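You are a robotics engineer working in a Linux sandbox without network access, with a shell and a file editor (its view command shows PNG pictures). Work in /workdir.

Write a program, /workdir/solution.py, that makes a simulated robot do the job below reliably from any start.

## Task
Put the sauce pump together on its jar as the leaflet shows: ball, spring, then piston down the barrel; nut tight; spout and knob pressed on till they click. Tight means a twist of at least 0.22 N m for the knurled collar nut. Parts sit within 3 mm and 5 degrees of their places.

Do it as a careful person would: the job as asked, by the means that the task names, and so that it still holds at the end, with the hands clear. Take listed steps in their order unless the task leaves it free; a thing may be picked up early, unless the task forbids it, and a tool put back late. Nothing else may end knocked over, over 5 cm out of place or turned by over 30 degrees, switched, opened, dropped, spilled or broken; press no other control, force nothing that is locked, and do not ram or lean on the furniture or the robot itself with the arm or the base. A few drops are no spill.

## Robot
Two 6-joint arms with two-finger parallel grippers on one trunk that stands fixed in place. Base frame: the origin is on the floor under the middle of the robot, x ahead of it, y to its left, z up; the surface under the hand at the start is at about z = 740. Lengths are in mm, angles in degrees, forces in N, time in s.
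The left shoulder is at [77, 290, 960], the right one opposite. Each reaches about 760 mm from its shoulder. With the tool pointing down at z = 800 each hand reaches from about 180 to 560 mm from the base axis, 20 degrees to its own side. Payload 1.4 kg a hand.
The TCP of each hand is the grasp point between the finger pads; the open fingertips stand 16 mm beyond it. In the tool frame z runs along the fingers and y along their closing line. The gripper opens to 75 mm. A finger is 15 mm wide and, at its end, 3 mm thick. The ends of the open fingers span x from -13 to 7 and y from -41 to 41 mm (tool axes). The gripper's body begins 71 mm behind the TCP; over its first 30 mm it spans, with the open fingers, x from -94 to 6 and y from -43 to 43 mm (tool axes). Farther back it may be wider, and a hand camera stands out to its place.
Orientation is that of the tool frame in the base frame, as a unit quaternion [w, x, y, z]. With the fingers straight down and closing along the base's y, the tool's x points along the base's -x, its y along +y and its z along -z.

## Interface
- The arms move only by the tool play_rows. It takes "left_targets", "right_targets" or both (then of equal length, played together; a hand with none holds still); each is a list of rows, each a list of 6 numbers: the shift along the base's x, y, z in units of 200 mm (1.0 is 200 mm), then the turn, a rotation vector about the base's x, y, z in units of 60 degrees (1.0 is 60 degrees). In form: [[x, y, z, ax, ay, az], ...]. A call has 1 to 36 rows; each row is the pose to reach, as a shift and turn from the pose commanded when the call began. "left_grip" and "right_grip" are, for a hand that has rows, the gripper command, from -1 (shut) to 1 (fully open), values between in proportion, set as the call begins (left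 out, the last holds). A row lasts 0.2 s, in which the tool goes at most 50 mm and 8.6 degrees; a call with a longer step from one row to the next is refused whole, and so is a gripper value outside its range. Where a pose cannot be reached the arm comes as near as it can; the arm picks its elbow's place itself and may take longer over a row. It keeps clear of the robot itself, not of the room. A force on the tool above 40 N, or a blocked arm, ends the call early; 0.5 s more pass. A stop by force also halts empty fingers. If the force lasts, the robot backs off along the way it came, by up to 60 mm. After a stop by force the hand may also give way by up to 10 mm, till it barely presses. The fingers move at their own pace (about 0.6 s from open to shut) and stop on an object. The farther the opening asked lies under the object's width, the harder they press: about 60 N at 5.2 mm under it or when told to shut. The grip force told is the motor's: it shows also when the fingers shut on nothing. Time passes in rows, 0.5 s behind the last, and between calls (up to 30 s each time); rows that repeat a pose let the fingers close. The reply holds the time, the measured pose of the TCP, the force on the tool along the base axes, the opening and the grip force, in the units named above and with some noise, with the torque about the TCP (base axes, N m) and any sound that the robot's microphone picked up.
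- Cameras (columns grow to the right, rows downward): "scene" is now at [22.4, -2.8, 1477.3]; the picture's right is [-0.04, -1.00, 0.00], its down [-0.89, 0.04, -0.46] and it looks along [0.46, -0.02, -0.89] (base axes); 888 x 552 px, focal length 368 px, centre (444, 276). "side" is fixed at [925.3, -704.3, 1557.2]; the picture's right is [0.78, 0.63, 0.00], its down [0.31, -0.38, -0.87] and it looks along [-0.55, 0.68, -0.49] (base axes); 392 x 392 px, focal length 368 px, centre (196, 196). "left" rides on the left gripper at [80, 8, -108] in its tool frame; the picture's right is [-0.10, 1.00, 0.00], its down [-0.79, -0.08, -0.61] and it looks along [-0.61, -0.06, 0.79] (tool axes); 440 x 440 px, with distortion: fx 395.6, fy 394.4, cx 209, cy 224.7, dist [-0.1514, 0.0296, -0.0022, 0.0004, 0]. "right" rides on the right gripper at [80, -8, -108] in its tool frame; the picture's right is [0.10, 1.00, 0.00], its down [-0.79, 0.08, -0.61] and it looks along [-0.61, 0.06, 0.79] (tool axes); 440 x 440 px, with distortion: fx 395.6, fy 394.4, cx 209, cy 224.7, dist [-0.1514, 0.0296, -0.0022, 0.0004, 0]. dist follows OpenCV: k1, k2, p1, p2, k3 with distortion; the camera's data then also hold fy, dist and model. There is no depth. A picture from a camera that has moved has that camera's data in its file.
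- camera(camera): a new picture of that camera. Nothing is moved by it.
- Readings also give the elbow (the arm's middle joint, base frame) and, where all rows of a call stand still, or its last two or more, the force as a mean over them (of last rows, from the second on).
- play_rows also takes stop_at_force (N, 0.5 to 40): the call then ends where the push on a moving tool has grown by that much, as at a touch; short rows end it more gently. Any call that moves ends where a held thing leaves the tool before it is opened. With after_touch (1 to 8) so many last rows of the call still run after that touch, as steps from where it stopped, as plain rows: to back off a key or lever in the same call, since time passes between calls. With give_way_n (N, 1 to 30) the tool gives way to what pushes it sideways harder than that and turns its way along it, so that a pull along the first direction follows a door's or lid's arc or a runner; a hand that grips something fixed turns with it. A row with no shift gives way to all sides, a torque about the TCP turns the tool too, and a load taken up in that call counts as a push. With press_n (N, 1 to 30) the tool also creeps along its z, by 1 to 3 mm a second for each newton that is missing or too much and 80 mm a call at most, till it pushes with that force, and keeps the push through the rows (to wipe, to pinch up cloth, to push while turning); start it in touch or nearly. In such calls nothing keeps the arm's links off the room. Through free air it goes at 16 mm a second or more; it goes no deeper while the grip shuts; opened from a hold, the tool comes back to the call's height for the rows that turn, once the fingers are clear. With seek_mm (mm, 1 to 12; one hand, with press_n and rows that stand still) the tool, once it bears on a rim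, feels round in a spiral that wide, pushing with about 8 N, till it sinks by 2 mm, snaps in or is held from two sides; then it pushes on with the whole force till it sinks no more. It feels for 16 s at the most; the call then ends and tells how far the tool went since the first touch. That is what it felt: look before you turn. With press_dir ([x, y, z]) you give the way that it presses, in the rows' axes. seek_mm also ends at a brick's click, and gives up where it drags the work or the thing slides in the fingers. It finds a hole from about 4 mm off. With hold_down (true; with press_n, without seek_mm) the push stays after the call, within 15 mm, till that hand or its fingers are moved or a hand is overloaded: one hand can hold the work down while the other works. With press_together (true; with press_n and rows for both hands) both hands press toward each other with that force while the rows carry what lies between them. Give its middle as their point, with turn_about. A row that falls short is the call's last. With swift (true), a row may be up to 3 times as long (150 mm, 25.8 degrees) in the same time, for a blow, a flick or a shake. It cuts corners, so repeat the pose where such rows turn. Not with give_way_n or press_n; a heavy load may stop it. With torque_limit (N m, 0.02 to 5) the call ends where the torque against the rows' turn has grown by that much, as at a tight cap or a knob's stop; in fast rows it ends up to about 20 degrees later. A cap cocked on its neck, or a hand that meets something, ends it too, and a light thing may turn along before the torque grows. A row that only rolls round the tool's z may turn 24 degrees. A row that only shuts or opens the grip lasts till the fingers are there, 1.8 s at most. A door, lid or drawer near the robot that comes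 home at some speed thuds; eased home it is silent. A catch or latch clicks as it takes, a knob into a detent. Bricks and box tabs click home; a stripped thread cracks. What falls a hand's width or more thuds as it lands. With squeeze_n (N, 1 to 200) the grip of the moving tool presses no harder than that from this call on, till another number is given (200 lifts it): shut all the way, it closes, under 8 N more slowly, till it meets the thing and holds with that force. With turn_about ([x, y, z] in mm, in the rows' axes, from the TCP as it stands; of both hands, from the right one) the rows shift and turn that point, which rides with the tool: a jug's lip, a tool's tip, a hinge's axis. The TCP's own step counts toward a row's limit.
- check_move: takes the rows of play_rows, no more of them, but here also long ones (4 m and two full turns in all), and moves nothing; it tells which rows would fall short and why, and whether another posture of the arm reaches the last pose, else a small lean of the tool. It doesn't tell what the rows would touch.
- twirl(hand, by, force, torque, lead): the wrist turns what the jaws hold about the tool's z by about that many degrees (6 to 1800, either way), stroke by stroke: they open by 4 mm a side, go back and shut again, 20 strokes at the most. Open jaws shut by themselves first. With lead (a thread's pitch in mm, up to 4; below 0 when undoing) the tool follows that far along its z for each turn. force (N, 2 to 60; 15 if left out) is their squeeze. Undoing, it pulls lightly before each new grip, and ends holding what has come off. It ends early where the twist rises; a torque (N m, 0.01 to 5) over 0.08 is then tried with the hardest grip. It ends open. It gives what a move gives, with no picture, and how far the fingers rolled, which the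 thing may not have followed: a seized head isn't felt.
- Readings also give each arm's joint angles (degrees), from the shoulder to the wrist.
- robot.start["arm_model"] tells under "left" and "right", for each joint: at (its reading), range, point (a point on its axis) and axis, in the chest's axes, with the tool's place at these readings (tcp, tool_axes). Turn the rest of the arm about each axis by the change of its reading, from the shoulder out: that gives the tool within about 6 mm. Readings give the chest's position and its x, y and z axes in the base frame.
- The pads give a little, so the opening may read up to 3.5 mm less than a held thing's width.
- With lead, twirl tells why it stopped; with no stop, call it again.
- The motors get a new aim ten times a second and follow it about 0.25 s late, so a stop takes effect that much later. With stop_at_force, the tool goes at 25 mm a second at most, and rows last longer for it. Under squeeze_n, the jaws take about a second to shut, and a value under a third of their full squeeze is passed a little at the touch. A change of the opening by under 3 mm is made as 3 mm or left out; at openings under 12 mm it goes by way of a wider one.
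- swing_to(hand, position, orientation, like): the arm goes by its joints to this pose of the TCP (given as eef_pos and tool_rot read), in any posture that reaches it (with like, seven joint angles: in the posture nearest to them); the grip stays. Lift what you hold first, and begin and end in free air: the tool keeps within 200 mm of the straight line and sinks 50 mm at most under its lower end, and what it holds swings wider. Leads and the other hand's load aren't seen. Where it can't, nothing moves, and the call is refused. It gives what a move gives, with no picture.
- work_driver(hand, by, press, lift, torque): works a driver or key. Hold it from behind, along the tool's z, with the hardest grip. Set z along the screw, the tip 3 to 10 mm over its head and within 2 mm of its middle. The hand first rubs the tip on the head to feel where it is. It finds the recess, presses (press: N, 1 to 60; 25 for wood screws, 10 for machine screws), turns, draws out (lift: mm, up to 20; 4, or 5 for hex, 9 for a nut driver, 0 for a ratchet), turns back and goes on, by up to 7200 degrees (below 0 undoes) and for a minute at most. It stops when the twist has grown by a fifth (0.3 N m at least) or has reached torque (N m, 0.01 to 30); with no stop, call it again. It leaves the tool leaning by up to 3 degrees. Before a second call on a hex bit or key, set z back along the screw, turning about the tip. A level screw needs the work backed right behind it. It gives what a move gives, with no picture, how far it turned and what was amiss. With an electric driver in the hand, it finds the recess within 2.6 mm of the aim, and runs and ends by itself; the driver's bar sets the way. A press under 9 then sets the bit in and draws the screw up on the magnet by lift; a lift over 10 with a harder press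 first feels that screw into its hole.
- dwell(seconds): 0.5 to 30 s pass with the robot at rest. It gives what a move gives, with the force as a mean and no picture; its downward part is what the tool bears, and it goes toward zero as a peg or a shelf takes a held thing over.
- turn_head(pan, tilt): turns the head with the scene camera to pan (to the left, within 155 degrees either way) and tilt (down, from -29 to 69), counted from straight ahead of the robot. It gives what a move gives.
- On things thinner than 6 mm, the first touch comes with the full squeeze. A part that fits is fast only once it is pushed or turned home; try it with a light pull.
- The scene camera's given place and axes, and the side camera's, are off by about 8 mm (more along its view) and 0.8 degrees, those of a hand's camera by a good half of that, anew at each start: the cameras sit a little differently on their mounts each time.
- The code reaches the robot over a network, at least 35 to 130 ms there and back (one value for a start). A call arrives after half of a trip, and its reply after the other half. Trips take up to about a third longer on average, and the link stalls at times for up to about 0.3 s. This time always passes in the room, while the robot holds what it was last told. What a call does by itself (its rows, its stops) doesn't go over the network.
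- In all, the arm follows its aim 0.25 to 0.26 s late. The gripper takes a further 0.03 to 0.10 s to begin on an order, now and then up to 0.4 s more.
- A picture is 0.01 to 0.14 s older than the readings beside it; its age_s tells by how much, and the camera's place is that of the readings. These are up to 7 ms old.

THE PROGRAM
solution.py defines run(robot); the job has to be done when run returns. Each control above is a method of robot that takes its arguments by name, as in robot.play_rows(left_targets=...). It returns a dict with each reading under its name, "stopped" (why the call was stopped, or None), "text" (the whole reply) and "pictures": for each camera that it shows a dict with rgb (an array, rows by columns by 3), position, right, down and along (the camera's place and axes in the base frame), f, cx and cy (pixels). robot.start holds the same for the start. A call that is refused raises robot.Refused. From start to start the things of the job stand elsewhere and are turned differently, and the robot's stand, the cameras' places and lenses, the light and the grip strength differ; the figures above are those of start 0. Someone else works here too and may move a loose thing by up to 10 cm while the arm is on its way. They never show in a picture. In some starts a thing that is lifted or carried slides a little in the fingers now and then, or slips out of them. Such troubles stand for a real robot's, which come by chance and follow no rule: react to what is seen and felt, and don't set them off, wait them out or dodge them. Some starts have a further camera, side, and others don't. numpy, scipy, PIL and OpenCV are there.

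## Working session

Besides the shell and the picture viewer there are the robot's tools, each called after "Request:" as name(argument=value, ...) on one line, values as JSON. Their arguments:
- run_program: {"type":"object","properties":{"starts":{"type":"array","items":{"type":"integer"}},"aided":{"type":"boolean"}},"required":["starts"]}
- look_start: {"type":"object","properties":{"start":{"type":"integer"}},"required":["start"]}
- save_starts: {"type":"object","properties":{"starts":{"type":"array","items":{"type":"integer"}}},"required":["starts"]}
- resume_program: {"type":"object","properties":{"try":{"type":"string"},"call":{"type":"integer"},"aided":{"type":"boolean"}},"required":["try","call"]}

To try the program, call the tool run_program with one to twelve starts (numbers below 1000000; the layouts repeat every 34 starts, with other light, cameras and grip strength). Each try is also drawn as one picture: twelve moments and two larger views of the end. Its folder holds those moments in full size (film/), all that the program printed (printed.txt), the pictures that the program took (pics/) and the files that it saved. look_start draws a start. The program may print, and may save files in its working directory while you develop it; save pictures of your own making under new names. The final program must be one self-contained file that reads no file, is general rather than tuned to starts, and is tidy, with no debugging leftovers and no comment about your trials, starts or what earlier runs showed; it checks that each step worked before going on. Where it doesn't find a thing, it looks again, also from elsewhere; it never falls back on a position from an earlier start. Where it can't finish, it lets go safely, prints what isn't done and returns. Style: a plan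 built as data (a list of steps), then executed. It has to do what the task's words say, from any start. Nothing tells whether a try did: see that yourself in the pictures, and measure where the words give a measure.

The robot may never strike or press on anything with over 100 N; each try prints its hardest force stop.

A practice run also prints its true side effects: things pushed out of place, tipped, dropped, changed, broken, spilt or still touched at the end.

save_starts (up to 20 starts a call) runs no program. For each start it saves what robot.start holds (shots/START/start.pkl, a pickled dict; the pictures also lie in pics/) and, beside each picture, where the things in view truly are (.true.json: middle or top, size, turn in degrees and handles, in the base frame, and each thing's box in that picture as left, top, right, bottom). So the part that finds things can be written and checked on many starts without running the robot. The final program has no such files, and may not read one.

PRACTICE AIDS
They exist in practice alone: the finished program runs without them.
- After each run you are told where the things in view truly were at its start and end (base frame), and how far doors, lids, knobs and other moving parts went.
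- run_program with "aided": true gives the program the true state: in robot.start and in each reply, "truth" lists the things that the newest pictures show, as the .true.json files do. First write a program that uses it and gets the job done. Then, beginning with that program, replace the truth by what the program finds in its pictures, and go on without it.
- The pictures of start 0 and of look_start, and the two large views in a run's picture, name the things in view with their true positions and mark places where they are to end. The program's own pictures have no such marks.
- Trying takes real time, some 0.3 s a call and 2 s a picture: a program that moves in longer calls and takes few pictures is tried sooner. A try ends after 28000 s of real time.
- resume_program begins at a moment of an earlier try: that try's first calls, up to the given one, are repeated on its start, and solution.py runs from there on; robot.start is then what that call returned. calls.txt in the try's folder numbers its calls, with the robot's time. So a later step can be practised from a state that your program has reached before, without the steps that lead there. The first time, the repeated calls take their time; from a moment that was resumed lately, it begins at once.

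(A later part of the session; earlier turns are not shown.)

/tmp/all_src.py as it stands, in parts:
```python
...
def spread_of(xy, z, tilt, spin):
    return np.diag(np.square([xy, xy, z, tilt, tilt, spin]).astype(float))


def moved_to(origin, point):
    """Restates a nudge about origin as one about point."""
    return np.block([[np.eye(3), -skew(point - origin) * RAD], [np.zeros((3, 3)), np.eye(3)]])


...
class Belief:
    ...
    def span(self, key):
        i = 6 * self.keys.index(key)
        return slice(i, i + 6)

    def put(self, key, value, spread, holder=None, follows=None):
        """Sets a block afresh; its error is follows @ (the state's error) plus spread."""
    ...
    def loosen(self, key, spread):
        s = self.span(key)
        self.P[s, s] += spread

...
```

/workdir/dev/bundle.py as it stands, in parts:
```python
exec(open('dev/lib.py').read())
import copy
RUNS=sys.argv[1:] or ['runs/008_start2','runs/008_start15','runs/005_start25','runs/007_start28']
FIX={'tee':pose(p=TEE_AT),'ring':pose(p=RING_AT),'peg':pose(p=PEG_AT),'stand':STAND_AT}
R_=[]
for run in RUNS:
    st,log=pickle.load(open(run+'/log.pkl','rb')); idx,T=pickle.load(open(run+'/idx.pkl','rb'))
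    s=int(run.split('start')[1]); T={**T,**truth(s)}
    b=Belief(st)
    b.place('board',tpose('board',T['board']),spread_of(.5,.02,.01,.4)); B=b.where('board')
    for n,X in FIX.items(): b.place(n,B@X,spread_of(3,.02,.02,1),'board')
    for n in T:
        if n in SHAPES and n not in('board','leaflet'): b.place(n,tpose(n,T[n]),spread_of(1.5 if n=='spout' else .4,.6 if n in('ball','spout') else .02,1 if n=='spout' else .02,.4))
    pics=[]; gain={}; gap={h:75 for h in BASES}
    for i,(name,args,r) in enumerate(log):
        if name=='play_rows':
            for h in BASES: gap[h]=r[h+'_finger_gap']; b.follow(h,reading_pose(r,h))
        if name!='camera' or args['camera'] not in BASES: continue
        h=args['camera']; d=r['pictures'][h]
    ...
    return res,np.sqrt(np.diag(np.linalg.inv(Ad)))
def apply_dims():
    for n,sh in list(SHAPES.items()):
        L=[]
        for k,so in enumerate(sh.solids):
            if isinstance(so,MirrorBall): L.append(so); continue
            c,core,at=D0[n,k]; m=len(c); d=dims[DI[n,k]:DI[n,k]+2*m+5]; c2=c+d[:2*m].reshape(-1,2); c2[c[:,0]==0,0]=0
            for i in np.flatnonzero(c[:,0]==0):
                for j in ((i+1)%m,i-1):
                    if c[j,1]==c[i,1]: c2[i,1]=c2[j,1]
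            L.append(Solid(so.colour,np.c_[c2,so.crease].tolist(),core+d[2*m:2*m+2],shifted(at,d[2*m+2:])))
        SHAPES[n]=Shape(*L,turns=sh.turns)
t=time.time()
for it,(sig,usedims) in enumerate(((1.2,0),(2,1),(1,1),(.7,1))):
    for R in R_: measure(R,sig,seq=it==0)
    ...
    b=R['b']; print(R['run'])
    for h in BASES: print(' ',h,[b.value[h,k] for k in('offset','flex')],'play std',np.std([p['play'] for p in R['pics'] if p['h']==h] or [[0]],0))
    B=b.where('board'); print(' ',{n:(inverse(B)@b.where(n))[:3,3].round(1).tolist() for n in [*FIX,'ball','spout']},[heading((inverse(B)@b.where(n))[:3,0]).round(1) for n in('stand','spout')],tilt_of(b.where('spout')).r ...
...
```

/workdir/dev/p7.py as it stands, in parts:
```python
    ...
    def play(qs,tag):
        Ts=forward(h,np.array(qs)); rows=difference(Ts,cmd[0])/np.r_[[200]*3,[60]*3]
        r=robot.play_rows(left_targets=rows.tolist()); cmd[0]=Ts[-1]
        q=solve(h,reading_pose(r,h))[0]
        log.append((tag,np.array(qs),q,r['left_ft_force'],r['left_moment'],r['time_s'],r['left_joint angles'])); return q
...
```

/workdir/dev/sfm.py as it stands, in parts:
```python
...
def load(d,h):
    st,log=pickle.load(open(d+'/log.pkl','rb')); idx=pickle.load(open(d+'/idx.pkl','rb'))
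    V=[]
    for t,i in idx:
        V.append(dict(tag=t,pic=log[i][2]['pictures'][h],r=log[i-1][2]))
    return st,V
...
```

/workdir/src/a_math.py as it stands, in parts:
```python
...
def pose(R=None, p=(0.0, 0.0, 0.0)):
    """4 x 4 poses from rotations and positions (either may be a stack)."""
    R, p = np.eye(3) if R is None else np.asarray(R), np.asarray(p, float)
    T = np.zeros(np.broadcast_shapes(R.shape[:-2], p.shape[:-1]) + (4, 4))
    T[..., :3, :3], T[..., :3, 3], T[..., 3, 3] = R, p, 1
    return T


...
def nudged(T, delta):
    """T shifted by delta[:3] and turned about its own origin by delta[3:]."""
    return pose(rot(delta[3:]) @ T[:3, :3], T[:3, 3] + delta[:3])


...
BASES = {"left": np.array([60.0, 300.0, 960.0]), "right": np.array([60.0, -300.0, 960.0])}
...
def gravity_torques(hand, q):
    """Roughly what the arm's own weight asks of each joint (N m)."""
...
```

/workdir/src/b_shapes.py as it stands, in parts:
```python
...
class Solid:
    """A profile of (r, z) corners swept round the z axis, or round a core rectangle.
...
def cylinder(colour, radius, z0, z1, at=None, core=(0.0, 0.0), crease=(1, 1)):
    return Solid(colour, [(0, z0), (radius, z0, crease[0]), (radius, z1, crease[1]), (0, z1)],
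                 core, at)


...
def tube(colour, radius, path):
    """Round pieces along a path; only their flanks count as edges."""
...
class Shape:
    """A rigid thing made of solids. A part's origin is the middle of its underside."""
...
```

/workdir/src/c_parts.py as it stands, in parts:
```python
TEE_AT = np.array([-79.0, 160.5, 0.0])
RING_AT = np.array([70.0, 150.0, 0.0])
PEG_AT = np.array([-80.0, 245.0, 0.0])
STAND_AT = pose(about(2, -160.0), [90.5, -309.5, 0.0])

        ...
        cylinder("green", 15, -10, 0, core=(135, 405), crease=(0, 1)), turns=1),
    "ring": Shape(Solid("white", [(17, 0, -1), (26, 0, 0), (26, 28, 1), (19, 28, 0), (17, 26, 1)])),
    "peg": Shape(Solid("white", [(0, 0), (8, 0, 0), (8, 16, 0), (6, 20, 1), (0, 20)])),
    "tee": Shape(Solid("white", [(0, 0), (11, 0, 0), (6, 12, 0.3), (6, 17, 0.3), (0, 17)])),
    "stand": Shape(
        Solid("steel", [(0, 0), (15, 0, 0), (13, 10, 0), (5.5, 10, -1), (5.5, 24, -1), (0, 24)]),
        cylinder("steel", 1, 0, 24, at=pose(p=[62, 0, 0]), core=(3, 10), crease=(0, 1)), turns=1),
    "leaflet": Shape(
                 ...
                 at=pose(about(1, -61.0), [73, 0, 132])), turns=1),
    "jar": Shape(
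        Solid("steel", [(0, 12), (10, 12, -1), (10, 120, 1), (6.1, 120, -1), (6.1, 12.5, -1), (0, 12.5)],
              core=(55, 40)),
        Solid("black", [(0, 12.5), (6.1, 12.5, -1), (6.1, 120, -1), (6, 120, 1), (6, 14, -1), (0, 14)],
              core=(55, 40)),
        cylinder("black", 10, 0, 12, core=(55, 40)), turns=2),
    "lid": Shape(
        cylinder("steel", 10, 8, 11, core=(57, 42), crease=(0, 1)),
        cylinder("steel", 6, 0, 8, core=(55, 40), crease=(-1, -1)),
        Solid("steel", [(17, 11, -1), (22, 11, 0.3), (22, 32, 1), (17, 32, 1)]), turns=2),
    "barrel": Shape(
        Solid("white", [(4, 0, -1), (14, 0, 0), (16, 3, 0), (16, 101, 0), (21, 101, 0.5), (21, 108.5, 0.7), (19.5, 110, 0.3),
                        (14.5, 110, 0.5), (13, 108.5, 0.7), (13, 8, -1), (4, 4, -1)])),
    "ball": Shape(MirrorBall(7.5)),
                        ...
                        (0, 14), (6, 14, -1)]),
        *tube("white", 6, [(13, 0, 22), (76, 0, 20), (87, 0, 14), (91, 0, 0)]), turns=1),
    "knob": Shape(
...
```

```bash
cd /workdir && cat >> dev/bundle.py <<'E'
pickle.dump([(R['run'],[(p['i'],p['h'],p['links'],R['b'].value[p['h'],'offset']+R['b'].value[p['h'],'flex']*gravity_torques(p['h'],p['links'])+p['play'],p['play'],[(m[0],m[-1].matched) for m in p['m']]) for p in R['pics']]) for R in R_],open('/tmp/play.pkl','wb'))
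E
python3 - <<'E'
import pickle,numpy as np
for s in range(0,34,3):
    st=pickle.load(open(f'/workdir/shots/{s}/start.pkl','rb'))
    print(s,st['chest position'],np.round(st['chest axes'],4).tolist()[0],np.round(st['arm_model']['left']['point'][0],1),np.round(st['arm_model']['left']['point'][1],1),np.round(st['arm_model']['right']['point'][0],1))
E
cat dev/sfm3.py; python3 dev/bundle.py runs/008_start15 > /tmp/o.txt; python3 - <<'E'
import pickle,numpy as np
np.set_printoptions(precision=2,suppress=True,linewidth=170)
for run,L in pickle.load(open('/tmp/play.pkl','rb')):
    for i,h,q,e,p,m in L:
        if h=='left': print(i,q.round(0),p,[(n[:4],round(x,1)) for n,x in m])
E
```

```text
0 [0.0, -0.1, 960.1] [1.0, 0.0004, 0.0] [ 60.  300.  -40.9] [ 77.2 289.8   0. ] [  60.  -300.   -40.9]
3 [-0.0, 0.1, 960.0] [1.0, 0.0, 0.0] [ 60.  300.  -40.9] [ 79.6 296.2   0. ] [  60.  -300.   -40.9]
6 [0.2, -0.0, 960.0] [1.0, 0.0004, 0.0] [ 60.  300.  -40.9] [ 77.8 291.    0. ] [  60.  -300.   -40.9]
9 [0.0, 0.1, 960.2] [1.0, 0.0, 0.0] [ 60.  300.  -40.9] [ 77.8 290.8   0. ] [  60.  -300.   -40.9]
12 [0.0, 0.0, 960.2] [1.0, 0.0, 0.0] [ 60.  300.  -40.9] [ 75.8 287.8   0. ] [  60.  -300.   -40.9]
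15 [0.0, -0.0, 960.0] [1.0, 0.0, 0.0] [ 60.  300.  -40.9] [ 80.  300.1   0. ] [  60.  -300.   -40.9]
18 [0.0, 0.1, 959.9] [1.0, 0.0, 0.0] [ 60.  300.  -40.9] [ 78.  308.7   0. ] [  60.  -300.   -40.9]
21 [-0.1, 0.0, 960.1] [1.0, 0.0, 0.0] [ 60.  300.  -40.9] [ 80. 300.   0.] [  60.  -300.   -40.9]
24 [0.0, -0.2, 960.1] [1.0, 0.0004, 0.0] [ 60.  300.  -40.9] [ 74.3 286.    0. ] [  60.  -300.   -40.9]
27 [0.1, -0.1, 959.9] [1.0, 0.0, 0.0] [ 60.  300.  -40.9] [ 77.2 289.8   0. ] [  60.  -300.   -40.9]
30 [0.1, -0.0, 959.9] [1.0, 0.0, 0.0] [ 60.  300.  -40.9] [ 77.1 289.6   0. ] [  60.  -300.   -40.9]
33 [0.1, -0.2, 960.1] [1.0, 0.0004, 0.0] [ 60.  300.  -40.9] [ 77.6 290.4   0. ] [  60.  -300.   -40.9]
from sfm import *
for d in sys.argv[1:]:
    C,R,C0,R0,cnt,X,pi,ci,ob,e,Q,K=pickle.load(open(d+'/ba.pkl','rb'))
    st,log=pickle.load(open(d+'/log.pkl','rb'))
    ok=e<1.2; n=len(C)
    # refine q from the reported camera pose (picture-time readings)
    FK=[K.fk(q) for q in Q]
    Mp=np.mean([f[1].T@(c-f[0]) for f,c in zip(FK,C0)],0); MR=Rot.from_matrix([f[1].T@r for f,r in zip(FK,R0)]).mean().as_matrix()
    Q=np.array([K.ik(c-r@MR.T@Mp,r@MR.T,q)[0] for c,r,q in zip(C0,R0,Q)])
    sg=np.sign(np.diff(Q,axis=0,prepend=Q[:1]))*(np.abs(np.diff(Q,axis=0,prepend=Q[:1]))>2)
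    def lev(q):
        R=np.eye(3); t=np.zeros(3); ax=[];pt=[]
        for a,p,dd in zip(K.ax,K.pt,np.radians(q-K.at)):
            ax.append(R@a); pt.append(R@p+t); M=cv2.Rodrigues(a*dd)[0]; t=t+R@(p-M@p); R=R@M
        P=R@K.p0+t; Rt=R@K.R0; hand=P+Rt@[-35,0,-110]
        ms=[(1.2,(pt[1]+pt[2])/2,1),(1.0,(pt[2]+pt[3])/2,2),(.45,(pt[3]+pt[4])/2,3),(.4,pt[4],4),(.8,hand,5)]
        return np.array([sum(m*np.cross(c-pt[j],[0,0,-9.81e-3])@ax[j] for m,c,l in ms if l>=j) for j in range(6)])
    TQ=np.array([lev(q) for q in Q]); print(TQ[13:].mean(0),TQ[13:].std(0))
    use=[i for i in range(13,n) if cnt[i]>=40]
    def model(x,i):
        q=Q[i]+x[:6]+x[6:12]*TQ[i]+x[12:18]*sg[i]+x[31:37]*np.tanh(TQ[i]/.05); p,Rt=K.fk(q)
        c=p+Rt@(Mp+x[18:21]); r=Rt@rv(x[21:24])@MR
        G=rv(x[24:27]); return (1+x[30]/100)*G@(c-[500,200,900])+[500,200,900]+x[27:30],G@r
    sel=[np.where(ok&(ci==i))[0][:60] for i in range(n)]
    def res(x,S):
        o=[]
        for i in use:
            c,r=model(x,i); Y=(X[pi[sel[i]]]-c)@r; o.append(((Y[:,:2]/Y[:,2:]-ob[sel[i]])*395).ravel()/np.sqrt(len(Y))*2)
        return np.r_[np.concatenate(o),x/S]
    for name,s1,s2,s3,s4 in (('gauge+mount',1e-4,1e-4,1e-4,1e-4),('+off',3,1e-4,1e-4,1e-4),('+flex',3,1,1e-4,1e-4),('+lash',3,1,.5,1e-4),('+glash',3,1,.5,.5)):
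        S=np.r_[[s1]*6,[s2]*6,[s3]*6,[4]*3,[.6]*3,[5]*3,[30]*3,3,[s4]*6]
        s=least_squares(lambda z:res(z*S,S),np.zeros(37),loss='soft_l1',max_nfev=15); x=s.x*S
        pe=np.array([np.r_[model(x,i)[0]-C[i],tov(model(x,i)[1]@R[i].T)] for i in use])
        print(name,'px rms',np.sqrt((s.fun[:-37]**2).sum()/4/len(use)).round(2),'pose sd',pe.std(0)); print('   off',x[:6],'flex',x[6:12],'lash',x[12:18],'gl',x[31:37],'\n   mount',x[18:24],'gauge',x[24:31])
    # plane check: table points
    G=rv(x[24:27]); Xw=((X-[500,200,900]-x[27:30])/(1+x[30]/100))@G+[500,200,900]
    t=Xw[(np.abs(Xw[:,2]-745)<25)&(np.abs(Xw[:,0]-600)<400)]; print(len(t),np.percentile(t[:,2],[10,30,50,70,90]))
1 [  0.  -7.  17. -11.   0.  -0.] [-0.1  -0.14 -0.2   0.02 -0.14  0.1 ] [('left', 0.9), ('barr', 0.8), ('peg', 0.9), ('boar', 0.9), ('ball', 0.9)]
11 [  0.  -7.  17. -11.   0.  -0.] [-0.11 -0.14 -0.19  0.02 -0.14  0.1 ] [('barr', 0.9), ('peg', 0.9), ('boar', 0.9), ('ball', 0.9)]
27 [-26.  25.   1. -37.  -0.   0.] [ 0.39  0.07  0.04  0.14  0.67 -0.18] [('jar', 0.8)]
31 [-27.   3.  33. -64.   0.   0.] [ 0.43  0.08  0.17 -0.01  0.6  -0.08] [('left', 0.9), ('jar', 0.9)]
35 [-29.  30.  -5. -28.   9.  67.] [ 0.48  0.08  0.    0.17  0.62 -0.07] [('jar', 0.9), ('ring', 0.9)]
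39 [-24.  30.  -5. -29.  -9. -67.] [ 0.47 -0.01 -0.05  0.09  0.7   0.05] [('jar', 0.9)]
43 [  2.  56. -33. -12.  -0.  -0.] [-0.07 -0.14 -0.22 -0.34 -0.14  0.05] [('left', 0.9), ('ring', 0.9), ('spri', 0.8)]
47 [  2.  28.  12. -50.  -0.   0.] [-0.1   0.01  0.02  0.1  -0.09 -0.02] [('ring', 0.9), ('spri', 0.8)]
51 [  2.  -4.  52. -76.  -0.   0.] [-0.12  0.06  0.13 -0.08 -0.03  0.03] [('bush', 0.9), ('ring', 0.9), ('boar', 0.8)]
55 [-12.  27.  -2. -28.  10.  79.] [ 0.11  0.04 -0.01 -0.02  0.16 -0.15] [('left', 0.9), ('bush', 0.9), ('ring', 0.9), ('boar', 0.9), ('spri', 0.8)]
59 [  7.  34.   2. -40.  -9. -70.] [ 0.01 -0.06 -0.12 -0.02 -0.14  0.14] [('ring', 0.9), ('spri', 0.8)]
63 [  2.  19.  41. -49.  -0.  -0.] [-0.07 -0.3  -0.26  0.41 -0.26  0.11] [('bush', 0.9), ('peg', 0.9), ('tee', 0.8), ('ball', 0.8)]
70 [ -6.  -6.  60. -58.  10.  73.] [-0.37  0.11  0.11 -0.36 -0.21  0.15] [('left', 0.6), ('barr', 0.8), ('peg', 0.6)]
74 [ 10.  -6.  60. -57. -10. -73.] [-0.03  0.06 -0.03 -0.28 -0.12  0.24] [('bush', 0.9), ('peg', 0.8), ('tee', 0.8), ('ball', 0.9)]
78 [ 35.  51. -16. -24.  -0.  -1.] [-0.62 -0.01 -0.06 -0.06 -0.7   0.08] [('lid', 0.9)]
82 [ 35.  27.  22. -59.  -0.  -1.] [-0.5   0.07  0.09  0.18 -0.72  0.2 ] [('left', 0.9), ('lid', 0.9)]
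86 [ 35.   9.  51. -89.  -0.  -0.] [-0.49  0.04  0.13  0.18 -0.79  0.13] [('lid', 0.9)]
90 [ 32.  31.  15. -50.   9.  68.] [-0.49  0.11  0.09  0.09 -0.67 -0.21] [('lid', 0.9)]
94 [ 39.  31.  14. -50.  -9. -68.] [-0.49 -0.01  0.07  0.3  -0.72 -0.03] [('left', 0.9), ('lid', 0.9)]
98 [-25.  -3.  43. -29.  -0.  -0.] [ 0.63  0.04  0.01  0.04  0.78 -0.32] [('barr', 0.9), ('peg', 0.8), ('boar', 0.9), ('tee', 0.7), ('ball', 0.8)]
104 [-46. -23.  54. -32.  10.  87.] [0.22 0.03 0.15 0.42 0.36 0.01] [('barr', 0.7), ('ball', 0.8)]
108 [ -3. -22.  54. -32. -10. -87.] [ 0.15  0.13  0.17 -0.89  0.58 -0.12] [('bush', 0.8), ('barr', 0.9), ('tee', 0.8), ('ball', 0.9)]
112 [ -3.  29.  27. -44.  -0.  -0.] [ 0.06 -0.25 -0.27  0.34  0.05  0.12] [('left', 0.9), ('bush', 0.9), ('tee', 0.9), ('ball', 0.9)]
116 [ -3.  -2.  56. -65.  -0.  -0.] [ 0.03  0.02  0.18 -0.21  0.    0.01] [('bush', 0.9), ('ring', 0.9), ('peg', 0.8), ('tee', 0.8), ('ball', 0.8)]
122 [-33.  -6.  38. -32.  10.  95.] [ 0.47  0.06  0.04 -0.06  0.46 -0.43] [('bush', 0.9), ('barr', 0.9), ('boar', 0.9), ('tee', 0.8)]
126 [  5.   5.  48. -57. -10. -74.] [ 0.03  0.07 -0.05 -0.17 -0.12  0.1 ] [('bush', 0.9), ('ring', 0.9), ('tee', 0.8), ('ball', 0.9)]
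```

```bash
cd /workdir && python3 - <<'E'
s=open('dev/bundle.py').read()
s=s.replace("import copy\n","""import copy
class Belief(Belief):
    def __init__(self,st):
        super().__init__(st)
        for h in BASES:
            self.put((h,'gain'),np.zeros(6),np.diag(np.full(6,.01)**2))
            self.put((h,'base'),np.zeros(6),spread_of(5,5,1.5,.01))
            self.loosen((h,'offset'),np.diag(np.square([1,1,1,0,0,0])))
    def joint_error(self,h,q): return super().joint_error(h,q)+self.value[h,'gain']*(q-[0,20,20,-50,0,0])
    def G(self,h): return pose(p=BASES[h])@nudged(pose(),self.value[h,'base'])@pose(p=-BASES[h])
    def tool(self,h): return self.G(h)@super().tool(h)
    def arm_jacobian(self,h,point):
        H=super().arm_jacobian(h,point)
        H[:,self.span((h,'gain'))]=H[:,self.span((h,'offset'))]*(self.links[h]-[0,20,20,-50,0,0])
        H[:,self.span((h,'base'))]=moved_to(BASES[h],point)
        return H
""")
s=s.replace("for k in('offset','flex')],'play std'","for k in('offset','flex','base')],'\\n     gain%',100*b.value[h,'gain'],'play std'")
s=s.replace("    apply_dims()\n","    apply_dims()\n").replace("((1.2,0),(2,1),(1,1),(.7,1))","((1.2,0),(2,1),(1,1))")
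open('dev/bundle.py','w').write(s)
s=open('src/c_parts.py').read()
s=s.replace('(26, 0, 0), (26, 28, 1), (19, 28, 0), (17, 26, 1)','(27, 0, 0), (27, 28, 1), (18.6, 28, 0), (17, 26, 1)')
s=s.replace('(8, 16, 0), (6, 20, 1), (0, 20)','(8, 18, 0), (6, 22, 1), (0, 22)')
s=s.replace('(11, 0, 0), (6, 12, 0.3), (6, 17, 0.3), (0, 17)','(12, 0, 0), (7, 13, 0.3), (7, 19, 0.3), (0, 19)')
s=s.replace('(15, 0, 0), (13, 10, 0)','(16, 0, 0), (13, 10, 0)').replace('1, 0, 24, at=pose(p=[62, 0, 0]), core=(3, 10)','1, 0, 26, at=pose(p=[60, 0, 0]), core=(3, 11)')
s=s.replace('tube("white", 6, [(13, 0, 22), (76, 0, 20), (87, 0, 14), (91, 0, 0)])','tube("white", 5.2, [(13, 0, 22), (77, 0, 21), (87, 0, 14), (91, 0, 0)])')
a=s.index('    "jar": Shape('); b=s.index('    "barrel": Shape(')
s=s[:a]+'''    "jar": Shape(
        Solid("steel", [(0, 16), (8, 16, -1), (8, 120, 1), (4.3, 120, -1), (4.3, 16.5, -1), (0, 16.5)],
              core=(57, 42)),
        Solid("black", [(0, 16.5), (4.3, 16.5, -1), (4.3, 120, -1), (4.2, 120, 1), (4.2, 18, -1), (0, 18)],
              core=(57, 42)),
        cylinder("black", 8, 0, 16, core=(57, 42)), turns=2),
    "lid": Shape(
        cylinder("steel", 9, 8, 12, core=(58, 43), crease=(0, 1)),
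        cylinder("steel", 4, 0, 8, core=(56, 41), crease=(-1, -1)),
        Solid("steel", [(17, 12, -1), (21.5, 12, 0.3), (21, 32, 1), (17, 32, 1)]), turns=2),
'''+s[b:]
s=s.replace('''(21, 101, 0.5), (21, 108.5, 0.7), (19.5, 110, 0.3),
                        (14.5, 110, 0.5), (13, 108.5, 0.7),''','''(21, 101, 0.5), (21, 110, 0.7),
                        (13.5, 110, 0.7),''')
s=s.replace("[70.0, 150.0, 0.0]","[70.3, 150.5, 0.0]").replace("[-80.0, 245.0, 0.0]","[-79.7, 245.5, 0.0]").replace("[-79.0, 160.5, 0.0]","[-79.7, 160.5, 0.0]").replace("[90.5, -309.5, 0.0]","[90.0, -310.5, 0.0]")
open('src/c_parts.py','w').write(s)
E
python3 dev/bundle.py
```

```text
0 106s {'left f': (31, 0.19), 'board': (67, 0.12), 'spring': (17, 0.84), 'ball': (28, 1.53), 'right ': (21, 0.15), 'jar': (27, 0.27), 'piston': (25, 0.33), 'tee': (24, 0.26), 'peg': (20, 0.22), 'ring': (20, 0.13), 'lid': (14, 0.39), 'bush': (15, 0.31), 'knob': (31, 0.56), 'nut': (18, 0.31), 'spout': (23, 0.42), 'stand': (24, 0.35), 'barrel': (16, 0.41)}
1 196s {'left f': (32, 0.19), 'board': (67, 0.09), 'spring': (22, 0.46), 'tee': (26, 0.23), 'ball': (28, 1.56), 'right ': (21, 0.15), 'jar': (27, 0.25), 'piston': (25, 0.22), 'peg': (20, 0.19), 'ring': (20, 0.11), 'lid': (14, 0.27), 'bush': (15, 0.18), 'knob': (31, 0.25), 'nut': (20, 0.21), 'stand': (25, 0.26), 'spout': (23, 0.32), 'barrel': (16, 0.33)}
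2 285s {'left f': (32, 0.19), 'board': (67, 0.09), 'spring': (22, 0.44), 'tee': (27, 0.25), 'ball': (28, 1.34), 'right ': (21, 0.15), 'jar': (26, 0.23), 'piston': (24, 0.21), 'peg': (20, 0.18), 'ring': (20, 0.1), 'lid': (14, 0.22), 'bush': (14, 0.17), 'knob': (31, 0.23), 'nut': (20, 0.19), 'stand': (25, 0.25), 'spout': (23, 0.3), 'barrel': (16, 0.25)}
runs/008_start2
  left [array([-0.58,  0.25, -0.42, -0.56,  2.15, -3.05]), array([0.  , 0.05, 0.05, 0.79, 0.81, 0.  ]), array([-3.49, -4.27, -0.42, -0.1 , -0.99, -0.  ])] 
     gain% [-0.02 -0.02 -0.06 -0.01 -0.89  0.05] play std [0.05 0.03 0.03 0.06 0.05 0.05]
  right [array([ 0.27,  0.28, -0.1 ,  3.99, -1.  , -0.95]), array([0.  , 0.04, 0.04, 0.6 , 0.82, 0.  ]), array([15.67, -0.16, -2.51,  0.29, -0.91,  0.  ])] 
     gain% [ 0.46  0.2   0.24  0.1  -0.98  0.02] play std [0.06 0.02 0.02 0.07 0.06 0.05]
  {'tee': [-79.9, 160.2, 0.0], 'ring': [70.1, 150.0, 0.0], 'peg': [-79.8, 245.1, -0.0], 'stand': [90.0, -309.7, 0.0], 'ball': [-80.4, 158.9, 13.1], 'spout': [89.6, -309.8, 10.1]} [np.float64(-159.8), np.float64(-159.9)] 1.1
  {'board': [0.4, 0.1], 'jar': [-0.2, 0.1], 'lid': [-0.0, -0.1], 'barrel': [0.0, 0.0], 'ball': [-0.3, -0.9], 'spring': [0.2, -0.2], 'piston': [0.4, 0.4], 'bush': [0.5, 0.3], 'nut': [-0.2, -0.1], 'spout': [-0.5, 0.3], 'knob': [-0.6, 0.5]}
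runs/008_start15
  left [array([-0.65,  0.19,  0.62,  3.5 ,  1.55,  0.93]), array([0.  , 0.04, 0.05, 0.58, 0.81, 0.  ]), array([17.55, -0.29, -3.13,  0.18, -1.24, -0.  ])] 
     gain% [ 0.18  0.04 -0.19 -0.22 -1.03  0.  ] play std [0.04 0.02 0.03 0.06 0.05 0.05]
  right [array([-0.23, -0.02,  0.42,  0.17,  0.28, -1.32]), array([ 0.  ,  0.05,  0.05,  0.61,  0.81, -0.  ]), array([ 2.06, -0.64, -1.64, -0.02, -1.29, -0.  ])] 
     gain% [ 0.53  0.54  0.2   0.1  -0.41  0.13] play std [0.06 0.01 0.02 0.06 0.05 0.05]
  {'tee': [-79.6, 160.3, -0.0], 'ring': [70.2, 150.5, -0.0], 'peg': [-79.7, 245.1, 0.0], 'stand': [90.1, -309.8, -0.0], 'ball': [-79.9, 160.1, 12.8], 'spout': [89.6, -310.0, 10.1]} [np.float64(-159.9), np.float64(-160.0)] 1.1
  {'board': [0.3, 0.0], 'jar': [-0.3, 0.2], 'lid': [-0.0, -0.1], 'barrel': [-0.2, -0.2], 'ball': [-0.3, 0.0], 'spring': [0.4, -0.0], 'piston': [-0.0, 0.2], 'bush': [0.3, -0.2], 'nut': [0.0, -0.0], 'spout': [0.0, -0.3], 'knob': [-0.2, 0.1]}
runs/005_start25
  left [array([-1.18,  0.54, -0.07,  0.61,  3.62, -1.14]), array([0.  , 0.04, 0.04, 0.34, 0.83, 0.  ]), array([ 3.34, -3.24,  2.2 , -0.3 , -0.7 , -0.  ])] 
     gain% [ 0.29 -0.34 -0.21 -0.51 -0.54  0.01] play std [0.04 0.03 0.05 0.11 0.04 0.06]
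  right [array([-0.12,  0.75, -0.01,  0.78,  0.31, -2.76]), array([0.  , 0.02, 0.03, 0.45, 0.89, 0.  ]), array([ 3.22, -2.33, -1.33,  0.06, -1.44, -0.  ])] 
     gain% [ 0.41  0.65  0.12 -0.17 -0.25  0.01] play std [0.07 0.02 0.03 0.08 0.05 0.06]
  {'tee': [-79.7, 160.1, 0.0], 'ring': [70.3, 149.8, -0.0], 'peg': [-79.6, 245.0, -0.0], 'stand': [89.8, -310.1, 0.0], 'ball': [-80.3, 160.0, 11.8], 'spout': [89.5, -309.9, 10.1]} [np.float64(-159.9), np.float64(-160.0)] 0.8
  {'board': [0.5, 0.5], 'jar': [0.1, 0.3], 'lid': [0.1, 0.1], 'barrel': [-0.3, -0.4], 'ball': [-0.5, 0.4], 'spring': [-0.0, -0.2], 'piston': [0.1, -0.2], 'bush': [0.1, -0.5], 'nut': [-0.6, 0.4], 'spout': [0.3, -0.2], 'knob': [0.5, -0.0]}
runs/007_start28
  left [array([-0.33, -0.48,  0.11, -3.68, -0.01, -1.11]), array([ 0.  ,  0.03,  0.04,  0.49,  0.75, -0.  ]), array([-13.29,   1.25,   2.21,   0.11,  -0.22,  -0.  ])] 
     gain% [-0.22 -0.28 -0.07 -0.32  0.01 -0.11] play std [0.04 0.01 0.02 0.06 0.03 0.03]
  right [array([0., 0., 0., 0., 0., 0.]), array([0.  , 0.04, 0.04, 0.5 , 0.8 , 0.  ]), array([0., 0., 0., 0., 0., 0.])] 
     gain% [0. 0. 0. 0. 0. 0.] play std [0.]
  {'tee': [-79.7, 160.5, 0.0], 'ring': [70.3, 150.6, 0.0], 'peg': [-79.7, 245.5, 0.0], 'stand': [90.0, -310.5, -0.0], 'ball': [-79.8, 160.6, 15.0], 'spout': [90.4, -309.1, 10.0]} [np.float64(-160.0), np.float64(-160.0)] 0.0
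  {'board': [-0.1, -0.5], 'jar': [0.1, 0.2], 'lid': [0.0, 0.0], 'barrel': [0.1, 0.0], 'ball': [0.0, 0.0], 'spring': [0.2, 0.1], 'piston': [-0.1, 0.3], 'bush': [-0.1, -0.2], 'nut': [0.0, 0.0], 'spout': [0.0, 0.0], 'knob': [0.0, 0.0]}
board 0 (0.0?,-8.9?) (15.3,-8.9) (15.5,0.7) (0.0?,0.7?) [134.33 404.12] 
ring 0 (14.9?,0.1?) (26.9,0.9) (27.0,29.0) (18.5,28.7) (17.0,26.9)  
peg 0 (0.0?,1.1?) (8.0,1.1) (7.8,19.1) (6.1,23.2) (0.0?,23.2?)  
tee 0 (0.0?,1.3?) (11.9,1.3) (6.9,13.5) (7.3,20.9) (0.0?,20.9?)  
stand 0 (0.0?,1.0?) (15.9,1.0) (13.1,10.0?) (5.5?,10.0?) (5.5?,24.0?) (0.0?,24.0?)  
stand 1 (0.0?,0.9?) (1.2,0.9?) (1.1,25.7?) (0.0?,25.7?) [ 2.69 10.73] [59.87  0.    0.54]
jar 0 (0.0?,16.2?) (8.0,16.2?) (7.8,120.6) (4.3?,120.0?) (4.3?,16.5?) (0.0?,16.5?) [56.94 41.97] 
jar 1 (0.0?,16.5?) (4.3?,16.5?) (4.3?,120.0?) (5.7,120.4) (2.8,18.0?) (0.0?,18.0?) [55.46 40.44] 
jar 2 (0.0?,0.5?) (7.5,0.5) (7.7,17.0) (0.0?,17.0?) [57.13 42.11] 
lid 0 (0.0?,8.7?) (8.2,8.7) (8.5,12.6) (0.0?,12.6?) [58.36 43.41] 
lid 1 (0.0?,0.0?) (4.0?,0.0?) (4.0?,8.0?) (0.0?,8.0?) [56. 41.] 
lid 2 (15.9?,12.0?) (22.0,12.9) (20.8,32.8) (17.4,32.9)  
barrel 0 (4.0?,-0.0?) (13.4?,1.1?) (16.0,5.7) (15.9,100.1) (20.9,101.0) (20.9,110.0) (13.6,110.8) (11.9?,8.0?) (4.0?,4.0?)  
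spring 0 (0.0?,2.4?) (11.8,2.4) (11.7,64.4) (0.0?,64.4?)  
piston 0 (0.0?,2.0?) (11.4,2.0) (11.8,14.9) (0.0?,14.9?)  
piston 1 (0.0?,15.0?) (5.8,15.0) (6.0,84.8) (4.5,87.9) (0.0?,87.9?)  
bush 0 (6.5?,1.1?) (13.0?,0.2?) (12.0?,7.0?) (19.6,6.1) (20.5,12.1) (10.4,12.2) (10.5,23.7) (9.0,25.3) (6.2,25.2)  
nut 0 (24.2?,0.4?) (27.5,1.3) (27.9,31.9) (11.1,32.0) (10.8,27.0?) (23.0?,27.0?)  
spout 0 (6.0?,0.0?) (12.8,1.3) (13.0,29.0) (5.2,30.3) (4.2,38.9) (0.0?,38.9?) (0.0?,14.0?) (6.0?,14.0?)  
spout 1 (0.0?,0.8?) (5.1,0.8?) (5.1,32.4?) (5.1,63.4?) (0.0?,63.4?)  [13.57  0.   22.06]
spout 2 (0.0?,-0.2?) (5.1,-0.2?) (5.2,6.7?) (5.2,12.0?) (0.0?,12.0?)  [77.89  0.   22.07]
spout 3 (0.0?,-0.1?) (5.2,-0.1?) (5.2,7.4?) (5.3,14.8?) (0.0?,14.8?)  [87.43  0.   13.88]
knob 0 (5.0?,-0.0?) (17.6,0.8) (17.8,14.8) (15.0,20.0) (0.0?,20.0?) (0.0?,10.0?) (5.0?,10.0?)  
```

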